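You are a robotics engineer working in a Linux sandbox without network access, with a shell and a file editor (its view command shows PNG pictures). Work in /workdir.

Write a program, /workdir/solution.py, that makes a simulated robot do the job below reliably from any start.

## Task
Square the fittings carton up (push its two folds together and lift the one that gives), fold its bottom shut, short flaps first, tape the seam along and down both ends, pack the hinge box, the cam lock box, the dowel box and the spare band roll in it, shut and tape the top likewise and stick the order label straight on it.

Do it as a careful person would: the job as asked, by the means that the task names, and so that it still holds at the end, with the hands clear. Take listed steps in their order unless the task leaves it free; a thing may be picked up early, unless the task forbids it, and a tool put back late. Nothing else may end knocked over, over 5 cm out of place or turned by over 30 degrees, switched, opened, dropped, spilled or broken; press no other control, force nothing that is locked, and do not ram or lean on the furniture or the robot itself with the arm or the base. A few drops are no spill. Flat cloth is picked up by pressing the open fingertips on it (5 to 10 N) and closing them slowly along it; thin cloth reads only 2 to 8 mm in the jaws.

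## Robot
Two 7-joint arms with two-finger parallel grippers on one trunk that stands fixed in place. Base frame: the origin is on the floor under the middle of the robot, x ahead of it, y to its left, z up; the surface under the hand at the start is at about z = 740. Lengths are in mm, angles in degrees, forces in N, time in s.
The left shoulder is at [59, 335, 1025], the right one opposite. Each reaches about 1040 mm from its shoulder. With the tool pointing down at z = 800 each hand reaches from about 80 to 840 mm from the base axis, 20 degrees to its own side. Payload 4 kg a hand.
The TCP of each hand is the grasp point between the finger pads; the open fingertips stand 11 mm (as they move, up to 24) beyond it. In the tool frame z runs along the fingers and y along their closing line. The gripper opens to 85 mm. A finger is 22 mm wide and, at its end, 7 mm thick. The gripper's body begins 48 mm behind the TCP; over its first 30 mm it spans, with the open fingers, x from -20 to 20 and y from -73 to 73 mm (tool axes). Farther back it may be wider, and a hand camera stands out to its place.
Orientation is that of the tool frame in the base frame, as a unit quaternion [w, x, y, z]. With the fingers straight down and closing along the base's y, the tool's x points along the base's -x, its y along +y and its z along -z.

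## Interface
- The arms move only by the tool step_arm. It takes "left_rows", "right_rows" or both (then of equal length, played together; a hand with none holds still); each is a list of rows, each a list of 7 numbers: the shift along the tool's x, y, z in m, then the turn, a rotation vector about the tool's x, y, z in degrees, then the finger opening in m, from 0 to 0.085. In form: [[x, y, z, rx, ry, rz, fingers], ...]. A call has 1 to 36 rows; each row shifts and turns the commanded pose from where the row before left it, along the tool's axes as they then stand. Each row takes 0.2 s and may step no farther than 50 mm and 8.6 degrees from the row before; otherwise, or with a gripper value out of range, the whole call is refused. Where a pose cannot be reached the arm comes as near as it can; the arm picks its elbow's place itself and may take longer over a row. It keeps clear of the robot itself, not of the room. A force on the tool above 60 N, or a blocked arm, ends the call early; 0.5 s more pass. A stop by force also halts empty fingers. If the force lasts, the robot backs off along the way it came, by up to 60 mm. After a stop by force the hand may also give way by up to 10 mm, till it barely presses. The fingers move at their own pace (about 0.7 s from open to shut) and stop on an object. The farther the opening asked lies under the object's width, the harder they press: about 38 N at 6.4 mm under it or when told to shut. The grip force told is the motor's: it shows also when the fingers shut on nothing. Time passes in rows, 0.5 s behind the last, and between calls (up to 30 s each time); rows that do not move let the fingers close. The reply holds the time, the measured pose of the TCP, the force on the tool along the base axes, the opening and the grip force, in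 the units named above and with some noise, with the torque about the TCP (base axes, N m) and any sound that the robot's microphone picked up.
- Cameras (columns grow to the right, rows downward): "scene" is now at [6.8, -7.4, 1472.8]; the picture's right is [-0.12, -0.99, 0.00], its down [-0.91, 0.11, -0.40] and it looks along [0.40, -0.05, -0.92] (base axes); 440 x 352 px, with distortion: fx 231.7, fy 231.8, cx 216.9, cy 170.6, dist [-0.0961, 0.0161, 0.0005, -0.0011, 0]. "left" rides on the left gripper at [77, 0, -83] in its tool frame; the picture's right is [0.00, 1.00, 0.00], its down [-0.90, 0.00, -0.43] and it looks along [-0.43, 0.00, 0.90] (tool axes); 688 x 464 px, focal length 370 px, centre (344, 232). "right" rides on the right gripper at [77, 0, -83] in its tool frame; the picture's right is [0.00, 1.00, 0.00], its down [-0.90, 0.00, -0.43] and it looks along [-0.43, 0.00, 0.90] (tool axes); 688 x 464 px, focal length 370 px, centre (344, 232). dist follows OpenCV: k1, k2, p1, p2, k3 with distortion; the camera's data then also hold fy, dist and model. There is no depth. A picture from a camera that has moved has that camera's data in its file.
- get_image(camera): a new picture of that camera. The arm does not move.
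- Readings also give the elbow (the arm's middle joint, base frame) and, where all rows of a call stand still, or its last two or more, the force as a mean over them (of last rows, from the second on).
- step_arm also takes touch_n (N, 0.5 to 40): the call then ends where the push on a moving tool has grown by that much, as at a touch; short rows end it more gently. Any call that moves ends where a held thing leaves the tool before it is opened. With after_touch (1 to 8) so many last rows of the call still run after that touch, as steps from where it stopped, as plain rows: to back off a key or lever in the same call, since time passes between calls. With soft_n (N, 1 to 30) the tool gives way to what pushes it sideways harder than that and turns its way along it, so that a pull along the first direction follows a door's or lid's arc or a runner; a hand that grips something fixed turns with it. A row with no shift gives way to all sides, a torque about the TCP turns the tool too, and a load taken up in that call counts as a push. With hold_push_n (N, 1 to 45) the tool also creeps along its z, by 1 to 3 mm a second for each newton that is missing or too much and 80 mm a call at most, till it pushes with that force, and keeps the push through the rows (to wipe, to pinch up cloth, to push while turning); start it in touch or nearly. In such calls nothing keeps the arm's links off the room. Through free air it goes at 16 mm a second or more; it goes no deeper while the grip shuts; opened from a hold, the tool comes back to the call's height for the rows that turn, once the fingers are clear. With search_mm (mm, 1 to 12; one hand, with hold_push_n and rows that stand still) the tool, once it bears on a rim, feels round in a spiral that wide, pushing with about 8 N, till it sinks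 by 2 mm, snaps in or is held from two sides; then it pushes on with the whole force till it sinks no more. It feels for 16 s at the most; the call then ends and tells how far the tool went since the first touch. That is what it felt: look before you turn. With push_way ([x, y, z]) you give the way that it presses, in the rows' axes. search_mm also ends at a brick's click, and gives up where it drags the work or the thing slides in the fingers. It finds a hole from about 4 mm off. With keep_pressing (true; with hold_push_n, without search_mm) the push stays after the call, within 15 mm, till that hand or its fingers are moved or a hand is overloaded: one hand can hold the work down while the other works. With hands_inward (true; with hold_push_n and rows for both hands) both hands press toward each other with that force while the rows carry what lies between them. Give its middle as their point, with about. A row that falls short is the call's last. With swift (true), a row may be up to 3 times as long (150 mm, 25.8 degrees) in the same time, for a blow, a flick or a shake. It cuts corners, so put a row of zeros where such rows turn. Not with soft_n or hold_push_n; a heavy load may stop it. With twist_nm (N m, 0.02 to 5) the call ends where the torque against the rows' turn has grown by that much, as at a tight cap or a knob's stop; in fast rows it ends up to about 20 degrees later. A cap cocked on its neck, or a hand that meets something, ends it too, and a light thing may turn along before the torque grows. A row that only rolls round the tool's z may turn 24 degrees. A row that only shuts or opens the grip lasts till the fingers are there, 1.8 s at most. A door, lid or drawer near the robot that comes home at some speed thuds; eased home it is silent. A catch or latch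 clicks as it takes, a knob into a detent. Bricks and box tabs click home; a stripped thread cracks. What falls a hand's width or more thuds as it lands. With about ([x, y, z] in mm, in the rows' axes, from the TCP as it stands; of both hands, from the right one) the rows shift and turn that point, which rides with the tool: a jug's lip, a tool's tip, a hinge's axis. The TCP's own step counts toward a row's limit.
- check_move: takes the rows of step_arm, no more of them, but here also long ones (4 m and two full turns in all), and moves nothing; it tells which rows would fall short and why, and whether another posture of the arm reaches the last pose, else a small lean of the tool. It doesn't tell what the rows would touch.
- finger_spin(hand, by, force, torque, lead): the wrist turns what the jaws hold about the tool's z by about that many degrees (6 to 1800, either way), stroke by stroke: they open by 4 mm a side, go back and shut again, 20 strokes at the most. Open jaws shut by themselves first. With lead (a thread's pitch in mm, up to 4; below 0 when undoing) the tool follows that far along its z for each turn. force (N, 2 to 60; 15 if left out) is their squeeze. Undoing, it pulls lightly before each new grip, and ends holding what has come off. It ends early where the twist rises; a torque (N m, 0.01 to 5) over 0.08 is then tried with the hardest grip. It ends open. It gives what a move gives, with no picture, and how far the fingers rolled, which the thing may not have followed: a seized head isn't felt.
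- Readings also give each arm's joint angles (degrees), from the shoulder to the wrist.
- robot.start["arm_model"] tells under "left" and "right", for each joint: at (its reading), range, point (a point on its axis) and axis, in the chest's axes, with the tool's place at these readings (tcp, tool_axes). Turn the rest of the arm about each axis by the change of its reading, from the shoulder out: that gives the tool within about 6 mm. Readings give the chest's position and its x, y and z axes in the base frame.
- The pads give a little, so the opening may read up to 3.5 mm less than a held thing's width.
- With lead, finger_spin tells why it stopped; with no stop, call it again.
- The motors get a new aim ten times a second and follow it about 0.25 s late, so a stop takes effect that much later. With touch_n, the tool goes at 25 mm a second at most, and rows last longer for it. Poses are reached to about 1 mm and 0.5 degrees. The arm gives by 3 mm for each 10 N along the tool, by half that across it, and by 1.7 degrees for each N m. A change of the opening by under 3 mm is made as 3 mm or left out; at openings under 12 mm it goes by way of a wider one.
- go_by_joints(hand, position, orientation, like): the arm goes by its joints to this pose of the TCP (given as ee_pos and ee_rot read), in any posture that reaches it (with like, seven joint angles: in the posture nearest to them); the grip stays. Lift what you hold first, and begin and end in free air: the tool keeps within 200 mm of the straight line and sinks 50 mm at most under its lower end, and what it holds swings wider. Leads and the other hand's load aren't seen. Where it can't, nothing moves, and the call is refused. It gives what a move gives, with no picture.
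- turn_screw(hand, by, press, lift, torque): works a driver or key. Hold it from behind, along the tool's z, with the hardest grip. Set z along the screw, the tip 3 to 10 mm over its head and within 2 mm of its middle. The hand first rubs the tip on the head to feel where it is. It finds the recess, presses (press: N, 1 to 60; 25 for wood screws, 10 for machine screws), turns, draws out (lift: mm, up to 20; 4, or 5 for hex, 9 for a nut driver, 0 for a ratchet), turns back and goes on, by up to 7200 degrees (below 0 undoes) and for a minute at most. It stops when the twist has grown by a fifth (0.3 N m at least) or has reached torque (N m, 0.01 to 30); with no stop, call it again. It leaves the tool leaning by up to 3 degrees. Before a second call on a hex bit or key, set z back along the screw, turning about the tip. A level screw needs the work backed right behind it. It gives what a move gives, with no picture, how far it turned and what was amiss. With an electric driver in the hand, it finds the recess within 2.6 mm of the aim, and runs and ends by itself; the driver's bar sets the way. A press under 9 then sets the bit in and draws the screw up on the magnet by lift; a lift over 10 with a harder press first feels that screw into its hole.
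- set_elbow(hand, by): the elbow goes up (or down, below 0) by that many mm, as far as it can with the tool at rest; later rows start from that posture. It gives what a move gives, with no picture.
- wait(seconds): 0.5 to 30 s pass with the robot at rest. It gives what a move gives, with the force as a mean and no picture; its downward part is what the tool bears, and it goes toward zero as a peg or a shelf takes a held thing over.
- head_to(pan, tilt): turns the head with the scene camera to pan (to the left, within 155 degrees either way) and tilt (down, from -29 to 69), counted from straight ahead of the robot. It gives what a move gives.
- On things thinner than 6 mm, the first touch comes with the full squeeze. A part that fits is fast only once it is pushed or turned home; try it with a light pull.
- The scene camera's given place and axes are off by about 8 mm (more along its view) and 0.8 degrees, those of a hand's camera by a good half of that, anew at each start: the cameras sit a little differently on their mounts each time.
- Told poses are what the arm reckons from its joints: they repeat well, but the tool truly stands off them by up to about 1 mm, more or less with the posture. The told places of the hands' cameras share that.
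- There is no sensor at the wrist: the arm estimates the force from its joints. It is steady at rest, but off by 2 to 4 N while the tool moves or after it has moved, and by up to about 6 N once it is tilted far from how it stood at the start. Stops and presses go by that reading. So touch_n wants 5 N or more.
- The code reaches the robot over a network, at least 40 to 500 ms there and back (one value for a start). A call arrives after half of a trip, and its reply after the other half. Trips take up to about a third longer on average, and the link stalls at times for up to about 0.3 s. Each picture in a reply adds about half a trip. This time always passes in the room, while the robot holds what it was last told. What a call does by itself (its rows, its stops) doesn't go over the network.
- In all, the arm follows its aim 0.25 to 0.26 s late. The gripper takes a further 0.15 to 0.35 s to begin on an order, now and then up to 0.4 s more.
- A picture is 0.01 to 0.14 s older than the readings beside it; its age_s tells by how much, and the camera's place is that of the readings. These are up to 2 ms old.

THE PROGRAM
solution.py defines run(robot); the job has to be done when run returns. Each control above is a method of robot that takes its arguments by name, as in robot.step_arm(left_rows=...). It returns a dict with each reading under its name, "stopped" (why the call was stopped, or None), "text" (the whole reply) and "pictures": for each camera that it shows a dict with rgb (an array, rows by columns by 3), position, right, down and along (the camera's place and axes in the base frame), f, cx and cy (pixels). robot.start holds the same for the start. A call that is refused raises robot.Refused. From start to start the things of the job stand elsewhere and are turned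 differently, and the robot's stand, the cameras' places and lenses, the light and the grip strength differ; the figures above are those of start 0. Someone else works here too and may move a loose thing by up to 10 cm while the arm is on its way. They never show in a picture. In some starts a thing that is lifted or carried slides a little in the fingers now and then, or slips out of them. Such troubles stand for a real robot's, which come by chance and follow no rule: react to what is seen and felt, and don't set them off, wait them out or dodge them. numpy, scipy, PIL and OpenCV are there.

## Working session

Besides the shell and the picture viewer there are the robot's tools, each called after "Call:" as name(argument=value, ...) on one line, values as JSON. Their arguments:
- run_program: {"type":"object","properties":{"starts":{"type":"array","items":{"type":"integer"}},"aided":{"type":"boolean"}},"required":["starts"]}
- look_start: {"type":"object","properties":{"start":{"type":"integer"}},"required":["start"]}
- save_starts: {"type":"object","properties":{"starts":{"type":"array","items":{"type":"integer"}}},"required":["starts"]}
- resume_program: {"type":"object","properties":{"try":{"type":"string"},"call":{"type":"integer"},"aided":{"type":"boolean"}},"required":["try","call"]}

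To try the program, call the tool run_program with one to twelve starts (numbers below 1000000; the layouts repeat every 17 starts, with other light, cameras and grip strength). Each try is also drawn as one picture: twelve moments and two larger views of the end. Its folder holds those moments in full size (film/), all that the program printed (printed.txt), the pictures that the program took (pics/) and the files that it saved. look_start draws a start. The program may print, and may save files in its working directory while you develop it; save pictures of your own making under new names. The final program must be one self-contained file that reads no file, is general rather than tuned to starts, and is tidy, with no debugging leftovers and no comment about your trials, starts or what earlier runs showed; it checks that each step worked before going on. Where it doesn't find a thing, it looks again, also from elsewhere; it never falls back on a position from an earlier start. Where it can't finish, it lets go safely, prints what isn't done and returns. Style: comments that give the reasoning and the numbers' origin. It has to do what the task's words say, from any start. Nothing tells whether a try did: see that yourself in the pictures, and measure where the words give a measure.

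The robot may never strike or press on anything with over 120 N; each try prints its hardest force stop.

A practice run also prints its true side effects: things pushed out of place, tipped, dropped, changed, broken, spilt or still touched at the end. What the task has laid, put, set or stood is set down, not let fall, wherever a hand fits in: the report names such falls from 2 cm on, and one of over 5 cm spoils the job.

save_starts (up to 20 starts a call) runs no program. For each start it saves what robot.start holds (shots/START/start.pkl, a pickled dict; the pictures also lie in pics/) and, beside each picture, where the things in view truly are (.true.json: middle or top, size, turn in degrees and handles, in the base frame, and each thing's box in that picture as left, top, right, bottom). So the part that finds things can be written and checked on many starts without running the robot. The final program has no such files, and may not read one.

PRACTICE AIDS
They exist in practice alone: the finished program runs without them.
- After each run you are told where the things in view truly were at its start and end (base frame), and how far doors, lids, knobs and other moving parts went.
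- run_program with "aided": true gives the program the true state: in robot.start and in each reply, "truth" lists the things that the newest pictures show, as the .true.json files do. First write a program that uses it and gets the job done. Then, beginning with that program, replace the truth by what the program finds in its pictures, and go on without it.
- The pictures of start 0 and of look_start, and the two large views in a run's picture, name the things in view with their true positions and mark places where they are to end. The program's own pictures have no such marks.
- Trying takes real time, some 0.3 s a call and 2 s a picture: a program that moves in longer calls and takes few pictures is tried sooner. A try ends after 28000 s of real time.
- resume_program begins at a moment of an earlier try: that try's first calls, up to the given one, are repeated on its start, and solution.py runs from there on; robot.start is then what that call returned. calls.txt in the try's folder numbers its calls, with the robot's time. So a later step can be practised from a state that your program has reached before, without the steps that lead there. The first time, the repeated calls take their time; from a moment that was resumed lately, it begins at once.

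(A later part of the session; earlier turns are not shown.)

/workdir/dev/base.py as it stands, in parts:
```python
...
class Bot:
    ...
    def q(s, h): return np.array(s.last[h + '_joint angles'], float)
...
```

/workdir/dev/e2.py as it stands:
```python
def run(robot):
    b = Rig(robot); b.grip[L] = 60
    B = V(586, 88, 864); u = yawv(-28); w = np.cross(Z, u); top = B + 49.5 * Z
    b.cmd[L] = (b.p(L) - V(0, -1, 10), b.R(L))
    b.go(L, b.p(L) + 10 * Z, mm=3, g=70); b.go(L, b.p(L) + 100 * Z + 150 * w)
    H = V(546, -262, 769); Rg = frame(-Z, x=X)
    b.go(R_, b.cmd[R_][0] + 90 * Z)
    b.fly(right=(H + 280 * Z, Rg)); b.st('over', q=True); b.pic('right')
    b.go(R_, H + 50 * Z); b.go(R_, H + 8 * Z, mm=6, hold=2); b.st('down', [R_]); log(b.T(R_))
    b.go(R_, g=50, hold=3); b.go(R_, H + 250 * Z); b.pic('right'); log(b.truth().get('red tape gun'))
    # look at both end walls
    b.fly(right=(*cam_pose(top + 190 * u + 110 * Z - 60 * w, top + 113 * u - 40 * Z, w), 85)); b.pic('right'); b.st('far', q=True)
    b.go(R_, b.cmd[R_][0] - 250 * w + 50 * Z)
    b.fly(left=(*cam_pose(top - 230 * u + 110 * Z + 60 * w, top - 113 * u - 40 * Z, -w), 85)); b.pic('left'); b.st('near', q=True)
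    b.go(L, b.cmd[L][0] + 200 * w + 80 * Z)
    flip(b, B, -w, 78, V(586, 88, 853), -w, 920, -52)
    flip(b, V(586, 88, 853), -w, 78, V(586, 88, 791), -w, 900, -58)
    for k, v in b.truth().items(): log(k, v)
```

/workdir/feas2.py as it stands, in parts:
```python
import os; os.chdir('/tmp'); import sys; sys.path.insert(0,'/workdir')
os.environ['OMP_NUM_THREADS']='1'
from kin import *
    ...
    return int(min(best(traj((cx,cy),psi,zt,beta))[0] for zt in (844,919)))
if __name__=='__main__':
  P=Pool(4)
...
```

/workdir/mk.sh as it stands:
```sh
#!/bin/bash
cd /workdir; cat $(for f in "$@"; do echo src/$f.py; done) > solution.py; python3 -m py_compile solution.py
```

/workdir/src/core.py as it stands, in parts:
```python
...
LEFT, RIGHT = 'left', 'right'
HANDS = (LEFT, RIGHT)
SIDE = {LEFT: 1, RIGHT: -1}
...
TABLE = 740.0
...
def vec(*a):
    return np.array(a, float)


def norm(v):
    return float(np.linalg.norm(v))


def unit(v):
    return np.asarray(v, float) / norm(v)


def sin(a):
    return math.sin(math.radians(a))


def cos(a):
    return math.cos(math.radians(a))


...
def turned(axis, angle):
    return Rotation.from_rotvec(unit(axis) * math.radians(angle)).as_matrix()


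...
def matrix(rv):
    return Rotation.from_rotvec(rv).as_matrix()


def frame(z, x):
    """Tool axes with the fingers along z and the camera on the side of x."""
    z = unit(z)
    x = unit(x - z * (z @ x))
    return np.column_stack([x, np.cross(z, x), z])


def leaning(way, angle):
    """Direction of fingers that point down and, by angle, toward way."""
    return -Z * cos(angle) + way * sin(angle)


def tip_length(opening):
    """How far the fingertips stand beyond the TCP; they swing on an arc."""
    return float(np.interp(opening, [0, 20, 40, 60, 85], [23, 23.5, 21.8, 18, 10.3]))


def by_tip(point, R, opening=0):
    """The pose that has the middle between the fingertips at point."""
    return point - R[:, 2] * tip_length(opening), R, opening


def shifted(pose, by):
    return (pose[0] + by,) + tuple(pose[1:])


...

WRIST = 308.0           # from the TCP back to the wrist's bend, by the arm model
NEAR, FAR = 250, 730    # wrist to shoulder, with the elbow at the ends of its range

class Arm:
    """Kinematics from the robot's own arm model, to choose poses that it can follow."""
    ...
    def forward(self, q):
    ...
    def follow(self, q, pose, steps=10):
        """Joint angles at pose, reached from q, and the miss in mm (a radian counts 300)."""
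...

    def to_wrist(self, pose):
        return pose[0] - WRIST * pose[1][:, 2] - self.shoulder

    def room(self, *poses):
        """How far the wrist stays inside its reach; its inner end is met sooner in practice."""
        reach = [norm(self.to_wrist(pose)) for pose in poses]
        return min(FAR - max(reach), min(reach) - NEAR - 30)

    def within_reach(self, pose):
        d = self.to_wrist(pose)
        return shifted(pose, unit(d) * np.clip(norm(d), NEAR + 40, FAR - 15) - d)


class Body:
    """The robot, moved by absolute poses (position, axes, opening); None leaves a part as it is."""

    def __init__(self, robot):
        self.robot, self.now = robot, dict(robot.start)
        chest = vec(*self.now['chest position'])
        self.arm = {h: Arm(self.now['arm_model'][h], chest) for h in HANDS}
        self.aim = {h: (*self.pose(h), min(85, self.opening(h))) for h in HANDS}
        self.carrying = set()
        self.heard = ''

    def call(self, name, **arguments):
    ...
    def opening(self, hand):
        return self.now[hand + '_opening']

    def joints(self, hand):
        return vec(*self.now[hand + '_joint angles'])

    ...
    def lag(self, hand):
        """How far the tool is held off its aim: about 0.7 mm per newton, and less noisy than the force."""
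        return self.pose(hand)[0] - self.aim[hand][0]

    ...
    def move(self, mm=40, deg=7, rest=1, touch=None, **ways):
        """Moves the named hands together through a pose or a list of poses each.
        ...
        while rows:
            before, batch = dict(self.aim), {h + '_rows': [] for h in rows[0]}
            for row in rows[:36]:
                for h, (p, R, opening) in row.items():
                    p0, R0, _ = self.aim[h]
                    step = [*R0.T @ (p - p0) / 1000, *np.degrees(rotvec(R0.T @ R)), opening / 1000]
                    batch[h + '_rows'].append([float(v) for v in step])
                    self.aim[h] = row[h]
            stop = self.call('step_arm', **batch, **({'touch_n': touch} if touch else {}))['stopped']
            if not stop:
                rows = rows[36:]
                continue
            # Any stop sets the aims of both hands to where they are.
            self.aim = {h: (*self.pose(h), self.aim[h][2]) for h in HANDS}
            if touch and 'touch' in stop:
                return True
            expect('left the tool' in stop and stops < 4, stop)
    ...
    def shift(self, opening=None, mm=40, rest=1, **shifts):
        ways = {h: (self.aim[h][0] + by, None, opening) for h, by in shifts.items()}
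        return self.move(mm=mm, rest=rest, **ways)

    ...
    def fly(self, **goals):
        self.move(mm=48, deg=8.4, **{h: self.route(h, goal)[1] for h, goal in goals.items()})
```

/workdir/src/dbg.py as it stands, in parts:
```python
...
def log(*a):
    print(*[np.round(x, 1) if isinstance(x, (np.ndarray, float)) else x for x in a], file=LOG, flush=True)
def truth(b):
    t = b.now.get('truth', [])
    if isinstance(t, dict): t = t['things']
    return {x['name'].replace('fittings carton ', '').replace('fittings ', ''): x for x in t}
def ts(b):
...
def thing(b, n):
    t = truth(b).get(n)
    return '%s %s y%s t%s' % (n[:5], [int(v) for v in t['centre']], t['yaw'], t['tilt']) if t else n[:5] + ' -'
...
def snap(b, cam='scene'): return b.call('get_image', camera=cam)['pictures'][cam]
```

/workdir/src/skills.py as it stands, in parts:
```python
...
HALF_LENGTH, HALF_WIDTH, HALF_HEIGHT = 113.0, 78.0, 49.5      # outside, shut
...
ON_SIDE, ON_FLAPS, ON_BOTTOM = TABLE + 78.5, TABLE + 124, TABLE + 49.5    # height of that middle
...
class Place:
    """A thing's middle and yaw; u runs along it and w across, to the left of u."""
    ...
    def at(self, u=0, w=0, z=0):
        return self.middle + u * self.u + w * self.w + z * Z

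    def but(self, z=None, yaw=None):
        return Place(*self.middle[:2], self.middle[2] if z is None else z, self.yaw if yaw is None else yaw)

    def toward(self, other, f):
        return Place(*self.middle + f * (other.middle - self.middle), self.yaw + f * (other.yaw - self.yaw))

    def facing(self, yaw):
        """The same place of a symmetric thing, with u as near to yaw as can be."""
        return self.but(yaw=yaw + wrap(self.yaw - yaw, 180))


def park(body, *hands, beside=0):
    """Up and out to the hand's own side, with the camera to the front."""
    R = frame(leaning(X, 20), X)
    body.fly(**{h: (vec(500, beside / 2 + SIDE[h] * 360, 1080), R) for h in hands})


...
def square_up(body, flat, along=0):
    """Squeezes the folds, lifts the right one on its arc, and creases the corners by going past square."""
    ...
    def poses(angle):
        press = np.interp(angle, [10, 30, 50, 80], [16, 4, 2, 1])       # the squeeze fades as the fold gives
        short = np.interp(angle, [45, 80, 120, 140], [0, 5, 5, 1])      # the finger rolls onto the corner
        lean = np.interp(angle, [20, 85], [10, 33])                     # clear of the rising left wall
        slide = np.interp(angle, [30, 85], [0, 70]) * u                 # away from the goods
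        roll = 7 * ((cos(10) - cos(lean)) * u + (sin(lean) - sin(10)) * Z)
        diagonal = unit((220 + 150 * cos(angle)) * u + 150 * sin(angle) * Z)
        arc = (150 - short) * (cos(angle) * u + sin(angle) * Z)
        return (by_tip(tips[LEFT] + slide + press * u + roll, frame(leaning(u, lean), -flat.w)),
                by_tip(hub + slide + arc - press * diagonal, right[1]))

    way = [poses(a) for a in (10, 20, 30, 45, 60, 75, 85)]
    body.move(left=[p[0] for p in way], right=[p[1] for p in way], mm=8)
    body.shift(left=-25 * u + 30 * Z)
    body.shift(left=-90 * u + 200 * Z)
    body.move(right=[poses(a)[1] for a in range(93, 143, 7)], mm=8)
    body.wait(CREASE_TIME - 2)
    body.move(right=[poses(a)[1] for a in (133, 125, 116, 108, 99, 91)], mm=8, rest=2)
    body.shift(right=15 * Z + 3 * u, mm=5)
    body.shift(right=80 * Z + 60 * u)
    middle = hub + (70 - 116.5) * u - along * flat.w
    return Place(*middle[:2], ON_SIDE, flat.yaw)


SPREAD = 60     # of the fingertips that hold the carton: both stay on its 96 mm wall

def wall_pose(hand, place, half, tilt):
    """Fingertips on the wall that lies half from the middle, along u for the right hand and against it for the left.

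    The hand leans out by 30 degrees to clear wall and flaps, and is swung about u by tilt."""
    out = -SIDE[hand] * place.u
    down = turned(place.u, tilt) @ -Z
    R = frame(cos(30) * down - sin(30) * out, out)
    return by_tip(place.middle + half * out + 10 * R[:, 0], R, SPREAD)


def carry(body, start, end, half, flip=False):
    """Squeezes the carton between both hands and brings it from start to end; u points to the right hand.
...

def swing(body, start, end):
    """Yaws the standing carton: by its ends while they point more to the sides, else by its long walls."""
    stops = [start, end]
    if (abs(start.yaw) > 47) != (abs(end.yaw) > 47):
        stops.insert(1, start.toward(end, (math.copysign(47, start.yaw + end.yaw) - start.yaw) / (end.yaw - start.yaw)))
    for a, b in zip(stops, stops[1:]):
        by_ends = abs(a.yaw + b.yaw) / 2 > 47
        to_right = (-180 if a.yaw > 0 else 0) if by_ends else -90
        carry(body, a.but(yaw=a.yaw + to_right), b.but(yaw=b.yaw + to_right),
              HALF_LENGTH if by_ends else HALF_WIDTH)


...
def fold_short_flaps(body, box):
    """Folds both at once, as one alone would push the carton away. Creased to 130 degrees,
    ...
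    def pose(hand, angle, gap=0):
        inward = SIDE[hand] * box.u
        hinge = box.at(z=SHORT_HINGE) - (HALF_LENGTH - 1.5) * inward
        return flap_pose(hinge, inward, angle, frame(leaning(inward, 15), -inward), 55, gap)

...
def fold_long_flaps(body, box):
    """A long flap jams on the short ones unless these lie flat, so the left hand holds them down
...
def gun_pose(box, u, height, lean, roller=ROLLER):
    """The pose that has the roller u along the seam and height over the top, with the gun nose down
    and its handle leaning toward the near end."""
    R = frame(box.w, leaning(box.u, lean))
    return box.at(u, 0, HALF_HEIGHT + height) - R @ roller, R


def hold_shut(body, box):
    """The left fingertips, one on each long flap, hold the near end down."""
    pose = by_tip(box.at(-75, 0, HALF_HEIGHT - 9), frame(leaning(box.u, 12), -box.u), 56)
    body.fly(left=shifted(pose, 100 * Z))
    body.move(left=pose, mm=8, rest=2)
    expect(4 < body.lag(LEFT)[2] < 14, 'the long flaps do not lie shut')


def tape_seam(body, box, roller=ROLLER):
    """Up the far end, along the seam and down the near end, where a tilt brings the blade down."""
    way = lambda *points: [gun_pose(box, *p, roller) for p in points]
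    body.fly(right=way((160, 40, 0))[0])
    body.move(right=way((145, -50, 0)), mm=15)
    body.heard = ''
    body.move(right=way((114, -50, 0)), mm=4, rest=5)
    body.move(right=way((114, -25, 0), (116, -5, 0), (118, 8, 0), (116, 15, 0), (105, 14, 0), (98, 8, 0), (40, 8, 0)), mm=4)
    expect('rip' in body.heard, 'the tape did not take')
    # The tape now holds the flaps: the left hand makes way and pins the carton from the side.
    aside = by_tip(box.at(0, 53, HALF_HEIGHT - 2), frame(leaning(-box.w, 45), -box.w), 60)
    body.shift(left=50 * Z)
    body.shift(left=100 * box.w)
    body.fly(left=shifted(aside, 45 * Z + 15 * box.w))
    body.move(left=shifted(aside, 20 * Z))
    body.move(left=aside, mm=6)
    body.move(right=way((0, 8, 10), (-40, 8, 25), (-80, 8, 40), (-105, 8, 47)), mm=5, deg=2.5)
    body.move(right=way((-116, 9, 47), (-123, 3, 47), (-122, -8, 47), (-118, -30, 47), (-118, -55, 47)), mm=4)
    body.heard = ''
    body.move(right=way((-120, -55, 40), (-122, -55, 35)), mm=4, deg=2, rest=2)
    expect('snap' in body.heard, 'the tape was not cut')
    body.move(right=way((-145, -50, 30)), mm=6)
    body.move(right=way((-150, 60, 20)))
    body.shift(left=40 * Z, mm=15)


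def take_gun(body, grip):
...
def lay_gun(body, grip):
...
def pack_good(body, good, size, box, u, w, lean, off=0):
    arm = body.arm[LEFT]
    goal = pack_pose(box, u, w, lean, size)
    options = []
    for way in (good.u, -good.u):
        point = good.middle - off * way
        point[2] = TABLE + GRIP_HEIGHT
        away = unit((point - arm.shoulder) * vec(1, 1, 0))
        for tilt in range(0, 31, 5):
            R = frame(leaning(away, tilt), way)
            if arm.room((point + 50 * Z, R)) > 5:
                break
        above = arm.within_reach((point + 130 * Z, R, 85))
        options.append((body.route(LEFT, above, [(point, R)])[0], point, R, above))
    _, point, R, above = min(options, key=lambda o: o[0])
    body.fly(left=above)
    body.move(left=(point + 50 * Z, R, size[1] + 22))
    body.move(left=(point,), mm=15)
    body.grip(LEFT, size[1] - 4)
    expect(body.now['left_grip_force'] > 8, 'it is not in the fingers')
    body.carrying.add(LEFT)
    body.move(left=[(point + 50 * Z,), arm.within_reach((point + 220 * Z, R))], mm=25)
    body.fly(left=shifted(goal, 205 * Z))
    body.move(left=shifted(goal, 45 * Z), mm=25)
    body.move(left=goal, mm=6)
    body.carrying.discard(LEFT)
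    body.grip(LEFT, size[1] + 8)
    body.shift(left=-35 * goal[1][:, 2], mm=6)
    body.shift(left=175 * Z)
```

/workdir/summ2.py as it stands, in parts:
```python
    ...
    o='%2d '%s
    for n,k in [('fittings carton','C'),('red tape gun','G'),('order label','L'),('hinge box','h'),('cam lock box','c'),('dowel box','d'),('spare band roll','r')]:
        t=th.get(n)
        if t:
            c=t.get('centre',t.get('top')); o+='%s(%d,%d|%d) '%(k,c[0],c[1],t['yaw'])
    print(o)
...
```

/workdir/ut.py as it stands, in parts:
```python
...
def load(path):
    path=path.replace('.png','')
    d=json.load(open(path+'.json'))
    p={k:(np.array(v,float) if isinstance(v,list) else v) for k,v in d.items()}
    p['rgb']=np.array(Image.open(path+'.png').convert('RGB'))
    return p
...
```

```bash
cd /workdir; cat > src/plan.py <<'E'


# ---------------------------------------------------------------- where to work

def work_spot(body, flat, edge, leaflet, things):
    """Where to stand the carton, and its yaw for taping. The gun's way uses up most of the right arm's reach.

    things: (middle, radius) of what stands about."""
    right, left = body.arm[RIGHT], body.arm[LEFT]

    def space(x, y):
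        gaps = [norm((middle[:2] - (x, y))) - radius - 160 for middle, radius in things]
        return min(x - edge - 130, leaflet - x - 205, *gaps)

    def reach(x, y, yaw):
        boxes = [Place(x, y, z, yaw) for z in (ON_FLAPS, ON_BOTTOM)]
        return min(min(right.room(gun_pose(b, 150, -50, 0), gun_pose(b, 118, 15, 0), gun_pose(b, -123, 3, 47),
                                  gun_pose(b, -145, -50, 30)), left.room(beside_pose(b))) for b in boxes)

    spots = [(x, y) for x in np.arange(edge + 120, leaflet - 170, 10) for y in flat.middle[1] + np.arange(-60, 81, 20)]
    spots = sorted(spots, key=lambda s: -space(*s))
    expect(spots and space(*spots[0]) > -40, 'there is no room to work')
    options = [(min(reach(x, y, yaw), 70) + 3 * min(space(x, y), 15) - abs(yaw - LIKED_YAW) / 2 - abs(y - 40) / 10, x, y, yaw)
               for x, y in spots[:60] for yaw in range(-30, 31, 5)]
    _, x, y, yaw = max(options)
    return Place(x, y, ON_FLAPS, yaw)
LIKED_YAW = -10
E
python3 - <<'E'
s=open('/workdir/src/skills.py').read()
s=s.replace("""    aside = by_tip(box.at(0, 53, HALF_HEIGHT - 2), frame(leaning(-box.w, 45), -box.w), 60)
""","""    aside = beside_pose(box)
""").replace('''def hold_shut(''','''def beside_pose(box):
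    """The left fingertips on the left flap, leaning away from the gun's path."""
    return by_tip(box.at(0, 53, HALF_HEIGHT - 2), frame(leaning(-box.w, 45), -box.w), 60)


def hold_shut(''')
open('/workdir/src/skills.py','w').write(s)
E
cat > src/job0.py <<'E'


GOODS = {'hinge box': ((110, 55, 35), (-58, -30, 25, 20)), 'dowel box': ((70, 45, 32), (60, -30, 25, 0)),
         'cam lock box': ((80, 50, 30), (3, -30, 0, 0)), 'spare band roll': ((56, 56, 22), (3, 37, 0, 0))}
def mark(*a): pass
def seal(b, box, spot, gun):
    mark('short', box); fold_short_flaps(b, box)
    mark('swing', box); swing(b, box.facing(math.copysign(90, spot.yaw)), spot)
    mark('long', spot); fold_long_flaps(b, spot)
    mark('hold', spot); hold_shut(b, spot)
    mark('gun', spot); take_gun(b, gun)
    mark('tape', spot); tape_seam(b, spot)
    mark('gunback', spot); lay_gun(b, gun)
def job(b, W, first=0, last=9):
    flat, gun = W['flat'], W['gun']
    spot = W.get('spot') or work_spot(b, flat, W['edge'], W['leaflet'], W['things'])
    mark('spot', spot)
    across = spot.but(yaw=-90); low = across.but(z=ON_BOTTOM)
    if first <= 0:
        mark('square', None); lying = square_up(b, flat)
        mark('flip1', lying); carry(b, lying, across, HALF_LENGTH, True)
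    if first <= 1 <= last:
        seal(b, across, spot, gun)
    if first <= 2 <= last:
        mark('back', spot); swing(b, spot, spot.but(yaw=math.copysign(90, spot.yaw)))
        mark('flip2', across); carry(b, across, across.but(z=ON_SIDE), HALF_LENGTH, True)
        mark('flip3', across.but(z=ON_SIDE)); carry(b, across.but(z=ON_SIDE), low, HALF_LENGTH, True)
    if first <= 3 <= last:
        mark('park', low); park(b, RIGHT)
        for n, (size, where) in GOODS.items():
            mark(n, low); pack_good(b, W[n], size, low, *where)
    if first <= 4 <= last:
        seal(b, low, spot.but(z=ON_BOTTOM), gun)
E
cat > fake.py <<'E'
import os,sys,json,pickle; os.environ['OMP_NUM_THREADS']='1'; os.environ['OPENBLAS_NUM_THREADS']='1'
exec(''.join(open('/workdir/src/%s.py'%f).read() for f in ('core','skills','plan','job0')))
EDGE=[279,375,428,325,455,337,409,419,375,435,371,419,309,409,363,415,315]
LEAF=[733,825,845,778,915,778,872,825,825,890,805,880,740,805,833,853,783]
def expect(*a): pass
def world(s):
    th={}
    for c in ['scene','right','left']:
        for t in json.load(open(f'/workdir/shots/{s}/pics/000_{c}.true.json'))['things']: th[t['name']]=t
    if s in (4,9): th['red tape gun']={'centre':{4:[690,-110,769],9:[690,-135,769]}[s],'yaw':0}
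    P=lambda n:Place(*th[n]['centre'],th[n]['yaw'])
    c=P('fittings carton'); g=P('red tape gun')
    W=dict(flat=Place(*c.at(75)[:2],TABLE,c.yaw),gun=Place(*g.at(-42,-17.5)[:2],777,g.yaw),edge=EDGE[s],leaflet=LEAF[s],label=P('order label'))
    W['things']=[(g.at(38,8),55),(g.at(-100,-18),15),(g.at(141,-50),15)]
    for n,(sz,_) in GOODS.items(): W[n]=P(n); W['things'].append((W[n].middle,(sz[0]+sz[1])/4))
    ob={'table':(vec(EDGE[s]+400,0,640),np.eye(3),vec(400,900,100)),'roll':(g.at(38,8),np.eye(3),vec(48,48,29)),
        'handle':(g.at(-85,-18),turned(Z,g.yaw),vec(68,11,16)),'disp':(W['label'].at(0,55,-38),turned(Z,W['label'].yaw),vec(48,55,37)),
        'leaf':(vec(LEAF[s]+48,20,872),turned(Y,20),vec(3,210,141))}
    for n,(sz,_) in GOODS.items(): ob[n]=(W[n].middle,turned(Z,W[n].yaw),vec(*sz)/2)
    return W,ob
def spheres(p,R,g,P):
    t=tip_length(g); s=[(x,y*(g/2+3.5),t-4,4) for x in(-7,7) for y in(-1,1)]
    s+=[(x,y*(38+g*.35),-32,8) for x in(-10,10) for y in(-1,1)]+[(x,y*58,-75,10) for x in(-10,10) for y in(-1,1)]
    s+=[(0,0,-100,38),(0,0,-150,46),(0,0,-200,46),(0,0,-255,46),(0,0,-308,50),(77,0,-83,20),(55,25,-165,22),(55,-25,-165,22)]
    s=np.array(s); c=p+s[:,:3]@R.T
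    fa=np.array([P[5]+(P[3]-P[5])*f for f in(.25,.5,.75,1)])
    return np.vstack([c,fa]),np.r_[s[:,3],[50]*4]
def sd(c,r,b):
    d=np.abs((c-b[0])@b[1])-b[2]
    return (np.linalg.norm(np.maximum(d,0),axis=1)+np.minimum(d.max(1),0)-r).min()
class Fake:
    class Refused(Exception): pass
    def __init__(s,n,ob):
        s.start=pickle.load(open(f'/workdir/shots/{n}/start.pkl','rb')); s.ob=ob
        s.A={h:Arm(s.start['arm_model'][h],vec(*s.start['chest position'])) for h in HANDS}
        s.q={h:vec(*s.start[h+'_joint angles']) for h in HANDS}; s.g={h:85 for h in HANDS}
        s.c={h:s.A[h].forward(s.q[h])[:2] for h in HANDS}; s.tag='-'; s.box=None; s.bad={}; s.t=0
        s.start.update(s.rep())
    def note(s,k,v):
        fr=sys._getframe(2)
        while fr.f_code.co_name in('call','move','shift','grip','fly','step_arm'): fr=fr.f_back
        k='%s:%d %s'%(s.tag,fr.f_lineno-OFF,k)
        if abs(v)>abs(s.bad.get(k,0)): s.bad[k]=int(v)
    def rep(s):
        o={'stopped':None,'text':''}
        for h in HANDS:
            p,R=s.c[h]; x,y,z,w=Rotation.from_matrix(R).as_quat()
            o.update({h+'_ee_pos':p,h+'_ee_rot':[w,x,y,z],h+'_joint angles':s.q[h],h+'_opening':s.g[h],h+'_grip_force':0})
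        return o
    def wait(s,seconds): s.t+=seconds; return s.rep()
    def get_image(s,camera): return s.rep()
    def step_arm(s,touch_n=None,**kw):
        flying=sys._getframe(3).f_code.co_name=='fly'
        n=len(next(iter(kw.values()))); s.t+=.2*n+.8
        for k in range(n):
            for h in HANDS:
                if h+'_rows' not in kw: continue
                r=np.array(kw[h+'_rows'][k]); p,R=s.c[h]
                assert norm(r[:3])<=.05 and norm(r[3:6])<=8.6
                s.c[h]=(p+R@r[:3]*1000,R@matrix(np.radians(r[3:6]))); s.g[h]=r[6]*1000
            if k%2 and k<n-1: continue
            S={}
            for h in HANDS:
                if h+'_rows' in kw:
                    s.q[h],e=s.A[h].follow(s.q[h],s.c[h],8)
                    if e>3: s.note(h[0]+' miss q'+''.join(str(i+1) for i in np.where((s.q[h]<s.A[h].low+1)|(s.q[h]>s.A[h].limit-1))[0]),e)
                p,R,P,_=s.A[h].forward(s.q[h]); S[h]=c,r=spheres(p,R,s.g[h],P)
                if h+'_rows' not in kw: continue
                for n_,b in s.ob.items():
                    if n_==s.tag or (n_ in('handle','roll') and s.tag in('gun','tape','gunback') and h==RIGHT): continue
                    d=sd(c,r,b)
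                    if d<(-3 if n_=='table' else 3): s.note(h[0]+' '+n_[:5],d-.99 if d<0 else d+1)
                if flying and s.box:
                    d=sd(c,r,s.box)
                    if d<8: s.note(h[0]+' BOX',d-.99 if d<0 else d+1)
            d=(np.linalg.norm(S[LEFT][0][:,None]-S[RIGHT][0],axis=2)-S[LEFT][1][:,None]-S[RIGHT][1]).min()
            if d<12: s.note('hands',d-.99 if d<0 else d+1)
        return s.rep()
OFF=open('/workdir/src/core.py').read().count('\n')
def one(n):
    global mark
    W,ob=world(n); f=Fake(n,ob); b=Body(f); out=[]
    def mark(tag,p):
        if f.tag in GOODS: ob.pop(f.tag,None)
        f.tag=tag; f.box=None
        if tag=='spot': out.append('(%d,%d|%d)'%(*p.middle[:2],p.yaw))
        elif p is not None:
            z=p.middle[2]; Rz=turned(Z,p.yaw)
            if z==ON_SIDE: f.box=(p.middle,Rz,vec(113,123,78))
            else:
                top=z+(50 if tag in('gun','tape','gunback','back','flip2','label') else 95 if tag=='hold' else 123)
                f.box=(vec(*p.middle[:2],(top+740)/2),Rz,vec(113,78,(top-740)/2))
    job(b,W)
    return '%d %s t%d '%(n,out[0],f.t)+'; '.join('%s %d'%kv for kv in f.bad.items())
if __name__=='__main__':
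    from multiprocessing import Pool
    for r in Pool(2).imap(one,[int(a) for a in sys.argv[1:]] or range(17)): print(r[:int(os.environ.get('W',700))],flush=True)
E
time python3 fake.py 10 0 9 16
```

```text
10 (571,120|-30) t621 square:53 r roll -5; square:54 r roll -5; flip1:121 l miss q6 41; flip1:123 l miss q6 25; flip1:124 l miss q6 107; flip1:124 l miss q46 204; short:155 l miss q6 66; swing:116 r BOX 7; swing:116 l BOX 8; long:181 hands 12; tape:236 r miss q5 27; tape:237 r miss q5 58; tape:239 r miss q5 53; tape:241 r miss q5 18; flip2:124 l miss q6 151; flip2:124 l miss q46 188; flip3:116 l miss q6 26; flip3:121 l miss q6 43; flip3:124 l miss q6 103; flip3:124 l miss q46 204; hinge box:296 l miss q6 93; cam lock box:296 l BOX 6; cam lock box:298 l leaf -6; cam lock box:299 l leaf 3; spare band roll:296 l BOX 6; tape:242 r miss q5 57; gunback:258 r miss q5 48
0 (469,-63|20) t632 square:53 l hinge -6; square:53 r roll 2; square:54 l hinge -3; square:54 r roll 2; square:71 r roll 2; square:71 l hinge 2; swing:116 r BOX 8; swing:116 l BOX 8; long:181 hands 12; flip3:117 r miss q4 39; flip3:117 l miss q4 30; flip3:118 l miss q4 27; flip3:118 r miss q4 46; flip3:121 l miss q4 11; flip3:121 r miss q4 44; flip3:123 r roll -1
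9 (605,175|-15) t635 square:53 r roll -1; square:54 r roll -2; square:74 r miss q4 201; square:74 r miss q46 505; square:74 r miss q467 506; square:74 r table -24; square:76 r miss q467 527; square:76 r table -5; square:76 r miss q47 375; square:76 r miss q4 99; swing:116 l BOX 8; swing:116 r BOX 7; long:181 hands 12; gun:254 r miss q7 20; gunback:258 r miss q7 11; gunback:259 r miss q7 19; flip2:124 l miss q6 34; flip3:124 l miss q6 59; hinge box:296 l miss q6 47
16 (475,-44|20) t660 flip1:117 r miss q4 50; flip1:118 r miss q4 45; flip1:121 r miss q4 19; flip1:124 r miss q6 25; swing:116 r BOX 7; swing:116 l BOX 7; long:181 hands 12; gun:248 hands -37; gun:249 hands -84; gun:250 hands -88; gun:251 hands -80; gun:254 hands -84; flip2:117 r miss q7 194; flip2:117 r miss q47 175; flip2:118 r miss q47 110; flip2:118 r miss q467 82; flip2:121 r miss q467 58; flip2:121 r miss q7 14; flip2:123 r roll -13; flip2:124 r miss q6 31; flip3:117 r miss q7 75; flip3:117 r miss q47 227; flip3:117 l miss q4 29; flip3:117 r miss q467 118; flip3:118 l miss q4 28; flip3:118 r miss q467 120; flip3:118 r handl 1; flip3:121 l miss q4 14; flip3:121 r miss q467 77; flip3:121
real	0m9.516s
user	0m17.881s
sys	0m0.125s
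```

```bash
cd /workdir; python3 - <<'E'
s=open('src/core.py').read()
old=s[s.index("    def to_wrist(self, pose):"):s.index("class Body:")]
new='''    def room(self, *poses):
        """The least margin of the poses in mm: to the wrist's reach, and at 4 mm a degree to the end of its bend."""
        margins = []
        for p, R, *_ in poses:
            out = p - WRIST * R[:, 2] - self.shoulder
            d = np.clip(norm(out), NEAR, FAR)
            elbow = math.acos((FOREARM ** 2 + d * d - UPPER_ARM ** 2) / (2 * FOREARM * d))
            bend = math.degrees(math.acos(unit(out) @ R[:, 2]) - .8 * elbow)
            margins += [FAR - norm(out), norm(out) - NEAR - 20, 4 * (self.limit[5] - bend)]
        return min(margins)

    def within_reach(self, pose):
        """The pose, shifted toward or away from the shoulder as far as it needs."""
        out = unit(pose[0] - WRIST * pose[1][:, 2] - self.shoulder)
        tries = [shifted(pose, d * out) for d in (0, -15, 15, -30, 30, -50, 50, -75, 75, -100)]
        return max(tries, key=lambda t: min(self.room(t), 15))


'''
s=s.replace(old,new).replace('''WRIST = 308.0           # from the TCP back to the wrist's bend, by the arm model
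''','''UPPER_ARM, FOREARM, WRIST = 421.0, 315.0, 308.0     # by the arm model; the last is from the wrist's bend to the TCP
''')
open('src/core.py','w').write(s)
s=open('src/skills.py').read()
old=s[s.index("def wall_pose("):s.index("def swing(")]
new='''def wall_pose(hand, place, half, tilt, lean=33):
    """Fingertips on the wall that lies half from the middle, along u for the right hand and against it for the left.

    The hand leans out to clear wall and flaps, and is swung about u by tilt."""
    out = -SIDE[hand] * place.u
    down = turned(place.u, tilt) @ -Z
    R = frame(cos(lean) * down - sin(lean) * out, out)
    return by_tip(place.middle + half * out + 10 * R[:, 0], R, SPREAD)


def plan_carry(body, start, end, half, flip):
    """The places and turns of the point between the hands, each hand's best first tilt, and the arms' margin."""
    turn = 90 if flip else 0
    way = [(start.toward(end, f), turn * f) for f in np.linspace(0, 1, 5)]
    if flip:    # the farthest corner is 146 from the middle
        way = [(start, 0)] + [(p.but(z=TABLE + 165), t) for p, t in way] + [(end.but(z=end.middle[2] - 1), turn)]
    higher = 18 if end.middle[2] < ON_SIDE else 0       # on its bottom it is so low that the cameras would meet things
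    way = [(Place(*p.middle + turned(p.u, turn - t) @ Z * higher, p.yaw), t) for p, t in way]
    tilts, margin = {}, 60
    for h in HANDS:
        rooms = {tilt: body.arm[h].room(*[wall_pose(h, p, half, tilt - t) for p, t in way[:2] + way[-2:]])
                 for tilt in (range(30, 76, 5) if flip else range(-30, 31, 10))}
        tilts[h] = max(rooms, key=lambda tilt: min(rooms[tilt], 60) - abs(tilt - turn * .6) / 3)
        margin = min(margin, rooms[tilts[h]])
    return way, tilts, margin


def carry(body, start, end, half, flip=False):
    """Squeezes the carton between both hands and brings it from start to end; u points to the right hand.

    A flip lifts it and turns its near side up; otherwise it slides on the table."""
    way, tilts, _ = plan_carry(body, start, end, half, flip)

    def poses(gap, part):
        return {h: [wall_pose(h, p, half + gap, tilts[h] - t) for p, t in part] for h in HANDS}

    def above(place):
        top = max(place.middle[2] + 150, TABLE + 235)
        return {h: body.arm[h].within_reach(wall_pose(h, place.but(z=top), half + 50, 15)) for h in HANDS}

    def squeeze(u):
        return (body.lag(RIGHT) - body.lag(LEFT)) @ u

    body.fly(**above(start))
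    body.move(**poses(22, way[:1]))
    body.move(mm=5, rest=2, **poses(-7, way[:1]))
    expect(7 < squeeze(start.u) < 22, 'the carton is not between the hands')
    body.move(mm=15, deg=5, rest=2, **poses(-7, way[1:]))
    held = squeeze(end.u)
    body.move(mm=8, **poses(22, way[-1:]))
    body.move(**above(end))
    expect(held > 5, 'the carton slipped out of the hands')


'''
s=s.replace(old,new)
s=s.replace('''        return (by_tip(tips[LEFT] + slide + press * u + roll, frame(leaning(u, lean), -flat.w)),
                by_tip(hub + slide + arc - press * diagonal, right[1]))
''','''        tip = hub + slide + arc - press * diagonal
        tilt = next((t for t in range(0, 31) if body.arm[RIGHT].room(by_tip(tip, turned(u, t) @ right[1])) > 25), 30)
        return (by_tip(tips[LEFT] + slide + press * u + roll, frame(leaning(u, lean), -flat.w)),
                by_tip(tip + 10 * sin(tilt) * Z, turned(u, tilt) @ right[1]))
''').replace('''    body.shift(right=80 * Z + 60 * u)
''','''    body.shift(right=60 * Z + 90 * u)
''')
open('src/skills.py','w').write(s)
s=open('src/plan.py').read()
s=s.replace('''    return Place(x, y, ON_FLAPS, yaw)
''','''    spot = Place(x, y, ON_FLAPS, yaw)

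    def turning(x, y):
        return plan_carry(body, Place(x, y, ON_SIDE, -90), Place(x, y, ON_BOTTOM, -90), HALF_LENGTH, True)[2]

    x, y = max(spots[:60:2], key=lambda s: turning(*s) + 3 * min(space(*s), 15) - norm(spot.middle[:2] - s) / 10)
    return Place(x, y, ON_FLAPS, -90), spot
''')
open('src/plan.py','w').write(s)
s=open('src/job0.py').read()
s=s.replace("spot = W.get('spot') or","across, spot = W.get('spot') or").replace("    mark('spot', spot)\n    across = spot.but(yaw=-90); low","    mark('spot', across); mark('spot', spot)\n    low")
s=s.replace("swing(b, spot, spot.but(yaw=math.copysign(90, spot.yaw)))","swing(b, spot, across.facing(math.copysign(90, spot.yaw)))")
s=s.replace("mark('hold', spot); hold_shut","mark('hold', spot); park(b, RIGHT); hold_shut")
open('src/job0.py','w').write(s)
s=open('fake.py').read()
s=s.replace("(n,out[0],f.t)","(n,''.join(out),f.t)").replace("if d<8: s.note(h[0]+' BOX'","if d<5: s.note(h[0]+' BOX'").replace("if d<12: s.note('hands'","if d<10: s.note('hands'")
s=s.replace("        k='%s:%d %s'%(s.tag,fr.f_lineno-OFF,k)\n        if abs(v)>abs(s.bad.get(k,0)): s.bad[k]=int(v)","        k=s.first.setdefault((s.tag,k[:6]),'%s:%d %s'%(s.tag[:7],fr.f_lineno-OFF,k))\n        if abs(v)>abs(s.bad.get(k,0)): s.bad[k]=int(v)").replace("s.bad={};","s.bad={}; s.first={};")
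open('fake.py','w').write(s)
E
time python3 fake.py; grep -n "" src/skills.py | sed -n '255,262p;305,312p'
```

```text
0 (509,-43|-90)(459,-83|20) t639 square:53 l hinge -6; square:53 r roll 2; swing:131 l BOX 5; flip3:137 r roll 2
1 (605,98|-90)(615,118|-20) t633 square:52 r miss q7 557; square:53 hands -60; square:54 r roll -11; square:54 r handl -3; flip1:131 r miss q47 152; flip1:135 l miss q4 35; swing:131 r BOX 5; swing:131 l BOX 5; flip2:132 l miss q7 241; flip3:132 l miss q7 239; flip3:132 r miss q234 726; flip3:132 l cam l -4; flip3:133 l dowel -1; swing:132 r roll 3
2 (618,139|-90)(608,159|-15) t623 square:53 r roll -11; swing:131 r BOX 4; swing:131 l BOX 4; flip2:133 r miss q5 14
3 (555,26|-90)(555,46|5) t658 flip1:135 r miss q7 234; short:169 r miss q7 138; swing:131 r miss q7 94; swing:131 r BOX 5; swing:135 l miss q7 126; long:191 l miss q7 72; back:138 l miss q7 36; back:135 r miss q7 151; flip2:131 r miss q7 100
4 (635,136|-90)(605,156|-15) t626 square:53 r roll -7; swing:131 r BOX 4; swing:131 l BOX 2; flip3:132 r miss q 50
5 (557,-10|-90)(557,30|5) t636 square:53 r roll -5; swing:138 r miss q7 13; swing:131 r BOX 5; swing:135 l miss q7 120; long:191 l miss q7 66; back:138 l miss q7 55; dowel b:312 l cam l 3
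6 (619,86|-90)(579,146|-25) t629 square:53 r roll -11; swing:131 r BOX -6; cam loc:310 l BOX -4; hold:37 r miss q1357 646; tape:250 r miss q1 185; gunback:272 r miss q15 45
7 (579,117|-90)(579,117|-30) t625 swing:131 r BOX 5; swing:131 l BOX 4; tape:250 r miss q5 47; dowel b:310 l BOX 2; spare b:310 l leaf -1; gunback:272 r miss q5 34
8 (525,-65|-90)(525,-45|10) t628 square:53 r handl 3; swing:135 l miss q7 27; flip2:135 r roll -14; flip3:135 r roll -15; cam loc:310 l BOX -4
9 (615,175|-90)(605,155|-15) t626 square:53 r roll -2; swing:131 l BOX -16; flip2:132 r miss q5 51; flip3:132 r miss q4 619
10 (581,0|-90)(571,120|-30) t633 square:53 r roll -5; swing:131 r BOX -7; tape:250 r miss q5 58; flip3:137 r roll 2; cam loc:312 l leaf -6; gunback:272 r miss q5 48
11 (639,113|-90)(629,113|-15) t627 square:53 r roll -11; swing:131 r BOX 5; swing:131 l BOX -9; flip3:132 l dowel 3; dowel b:310 l BOX 2
12 (519,-10|-90)(469,-70|20) t629 square:53 r roll -5; swing:131 l BOX 5; back:138 l miss q3 387; flip2:135 l miss q6 55; flip3:135 l miss q6 51
13 (579,27|-90)(579,107|-30) t628 square:52 r miss q7 3; swing:131 r BOX -7; tape:250 r miss q5 40; gunback:272 r miss q5 23
14 (613,81|-90)(613,81|-10) t618 square:53 r roll -11; swing:131 l BOX -5; swing:131 r BOX 4; dowel b:310 l BOX 3
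15 (625,-59|-90)(585,0|0) t624 flip1:135 l miss q46 221; flip1:135 l table -43; flip1:135 l cam l -3; swing:131 r BOX -16; hinge b:317 l miss q467 327; hinge b:317 l BOX -23; hinge b:317 hands -17; dowel b:310 l miss q6 9; spare b:317 l miss q46 1105; spare b:317 l BOX -33; spare b:323 l table -139; short:169 l miss q5 459; swing:131 l miss q35 549
16 (555,15|-90)(545,95|-30) t632 flip1:132 r miss q4 33; swing:131 r BOX 4; flip2:132 l miss q4 505; tape:250 r miss q5 75; gunback:272 r miss q5 63
255:    body.move(right=way((-145, -50, 30)), mm=6)
256:    body.move(right=way((-150, 60, 20)))
257:    body.shift(left=40 * Z, mm=15)
258:
259:
260:def take_gun(body, grip):
261:    R = frame(-Z, grip.u)
262:    body.fly(right=(grip.at(z=200), R, 50))
305:            if arm.room((point + 50 * Z, R)) > 5:
306:                break
307:        above = arm.within_reach((point + 130 * Z, R, 85))
308:        options.append((body.route(LEFT, above, [(point, R)])[0], point, R, above))
309:    _, point, R, above = min(options, key=lambda o: o[0])
310:    body.fly(left=above)
311:    body.move(left=(point + 50 * Z, R, size[1] + 22))
312:    body.move(left=(point,), mm=15)
real	0m41.575s
user	1m18.055s
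sys	0m0.069s
```

```bash
cd /workdir; cat > src/e1.py <<'E'
def mark(tag, p):
    log('==', tag, *[thing(B[0], n) for n in list(GOODS) + ['red tape gun']]); snap(B[0])
B = []
def world(b):
    th = truth(b); P = lambda n: Place(*th[n]['centre'], th[n]['yaw'])
    c = Place(565, 115, 740, -90); g = Place(588, -245, 769, 0)
    W = dict(flat=Place(*c.at(75)[:2], TABLE, c.yaw), gun=Place(*g.at(-42, -17.5)[:2], 777, g.yaw))
    W.update({'hinge box': Place(520, 476, 757, -166), 'cam lock box': Place(757, 216, 755, 80), 'dowel box': Place(703, 437, 756, 179), 'spare band roll': Place(425, 279, 751, 0)})
    W['spot'] = Place(575, 40, ON_FLAPS, -90), Place(575, 80, ON_FLAPS, -15)
    return W
def run(robot):
    b = Body(robot); B.append(b); W = world(b)
    b.call('head_to', pan=0, tilt=58)
    try: job(b, W)
    except Trouble as e: print('trouble', e)
    mark('end', None)
E
sed -i 's/lying = square_up(b, flat)/lying = square_up(b, flat, -15)/' src/job0.py; ./mk.sh core skills plan job0 dbg e1
```

```text
(no output)
```

Call:
run_program(starts=[10], aided=true)

```text
start 10: the program ran to its end; ended at 255 s after 89 calls; force stops 0; side effects: none; picture: runs/030_start10/film.png
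truly, at the start (base frame, mm): fittings carton middle [565.0, 115.0, 742.0], turned -90.0 degrees; hinge box middle [520.0, 476.0, 757.0], turned -166.0 degrees; fittings carton inside top [523.0, 115.0, 818.0], turned -90.0 degrees; cam lock box middle [757.0, 216.0, 755.0], turned 80.0 degrees; dowel box middle [703.0, 437.0, 756.0], turned 179.0 degrees; spare band roll middle [425.0, 279.0, 751.0], turned -145.0 degrees; order label middle [602.0, -400.0, 815.0], turned -90.0 degrees; fittings carton back bottom flap middle [479.0, -35.0, 751.0], turned to 0.0 degrees (shut 90.0, open 0.0); fittings carton back wall middle [565.0, -35.0, 751.0], turned to 178.0 degrees (shut 90.0, open 0.0); fittings carton left bottom flap middle [483.0, 150.0, 748.0], turned to 0.0 degrees (shut 90.0, open 0.0); red tape gun middle [588.0, -245.0, 769.0], turned 0.0 degrees; fittings carton back top flap middle [651.0, -35.0, 751.0], turned to 0.0 degrees (shut 90.0, open 0.0); fittings carton left wall middle [565.0, 150.0, 748.0], turned to 2.0 degrees (shut 90.0, open 0.0); fittings carton front bottom flap middle [479.0, 115.0, 742.0], turned to 0.0 degrees (shut 90.0, open 0.0); fittings carton left top flap middle [647.0, 150.0, 748.0], turned to 0.0 degrees (shut 90.0, open 0.0); fittings carton front top flap middle [651.0, 115.0, 742.0], turned to 0.0 degrees (shut 90.0, open 0.0)
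truly, at the end (base frame, mm): fittings carton middle [553.0, 4.0, 864.0], turned -15.0 degrees; hinge box middle [520.0, 476.0, 757.0], turned -166.0 degrees; fittings carton inside top [573.0, 78.0, 906.0], turned -15.0 degrees; cam lock box middle [757.0, 216.0, 755.0], turned 80.0 degrees; dowel box middle [703.0, 437.0, 756.0], turned 179.0 degrees; spare band roll middle [425.0, 279.0, 751.0], turned -145.0 degrees; order label middle [602.0, -400.0, 815.0], turned -90.0 degrees; fittings carton back bottom flap middle [584.0, 115.0, 912.0], turned to 90.3 degrees (shut 90.0, open 0.0); fittings carton back wall middle [594.0, 152.0, 864.0], turned to 90.6 degrees (shut 90.0, open 0.0); fittings carton left bottom flap middle [502.0, 97.0, 908.0], turned to 90.0 degrees (shut 90.0, open 0.0); fittings carton front bottom flap middle [563.0, 41.0, 912.0], turned to 90.3 degrees (shut 90.0, open 0.0); fittings carton left wall middle [466.0, 107.0, 864.0], turned to 89.4 degrees (shut 90.0, open 0.0); fittings carton back top flap middle [594.0, 152.0, 778.0], turned to 0.1 degrees (shut 90.0, open 0.0); red tape gun middle [511.0, -335.0, 767.0], turned 100.0 degrees; fittings carton left top flap middle [466.0, 107.0, 782.0], turned to -0.0 degrees (shut 90.0, open 0.0); fittings carton front top flap middle [553.0, 5.0, 778.0], turned to 1.5 degrees (shut 90.0, open 0.0)
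truly, parts that move: fittings carton back bottom flap turns from 90 (shut) to 0 (open) degrees: 0 at the start, 0 to 90.3 on the way, 90.3 at the end; fittings carton back wall turns from 90 (shut) to 0 (open) degrees: 178 at the start, 45 to 178 on the way, 90.6 at the end; fittings carton left bottom flap turns from 90 (shut) to 0 (open) degrees: 0 at the start, 0 to 127.2 on the way, 90 at the end; fittings carton back top flap turns from 90 (shut) to 0 (open) degrees: 0 at the start, -0.2 to 0.8 on the way, 0.1 at the end; fittings carton left wall turns from 90 (shut) to 0 (open) degrees: 2 at the start, 2 to 135 on the way, 89.4 at the end; fittings carton front bottom flap turns from 90 (shut) to 0 (open) degrees: 0 at the start, 0 to 90.6 on the way, 90.3 at the end; fittings carton left top flap turns from 90 (shut) to 0 (open) degrees: 0 at the start, 0 to 0 on the way, -0 at the end; fittings carton front top flap turns from 90 (shut) to 0 (open) degrees: 0 at the start, -1.2 to 3 on the way, 1.5 at the end
trouble it slipped out of the fingers
```

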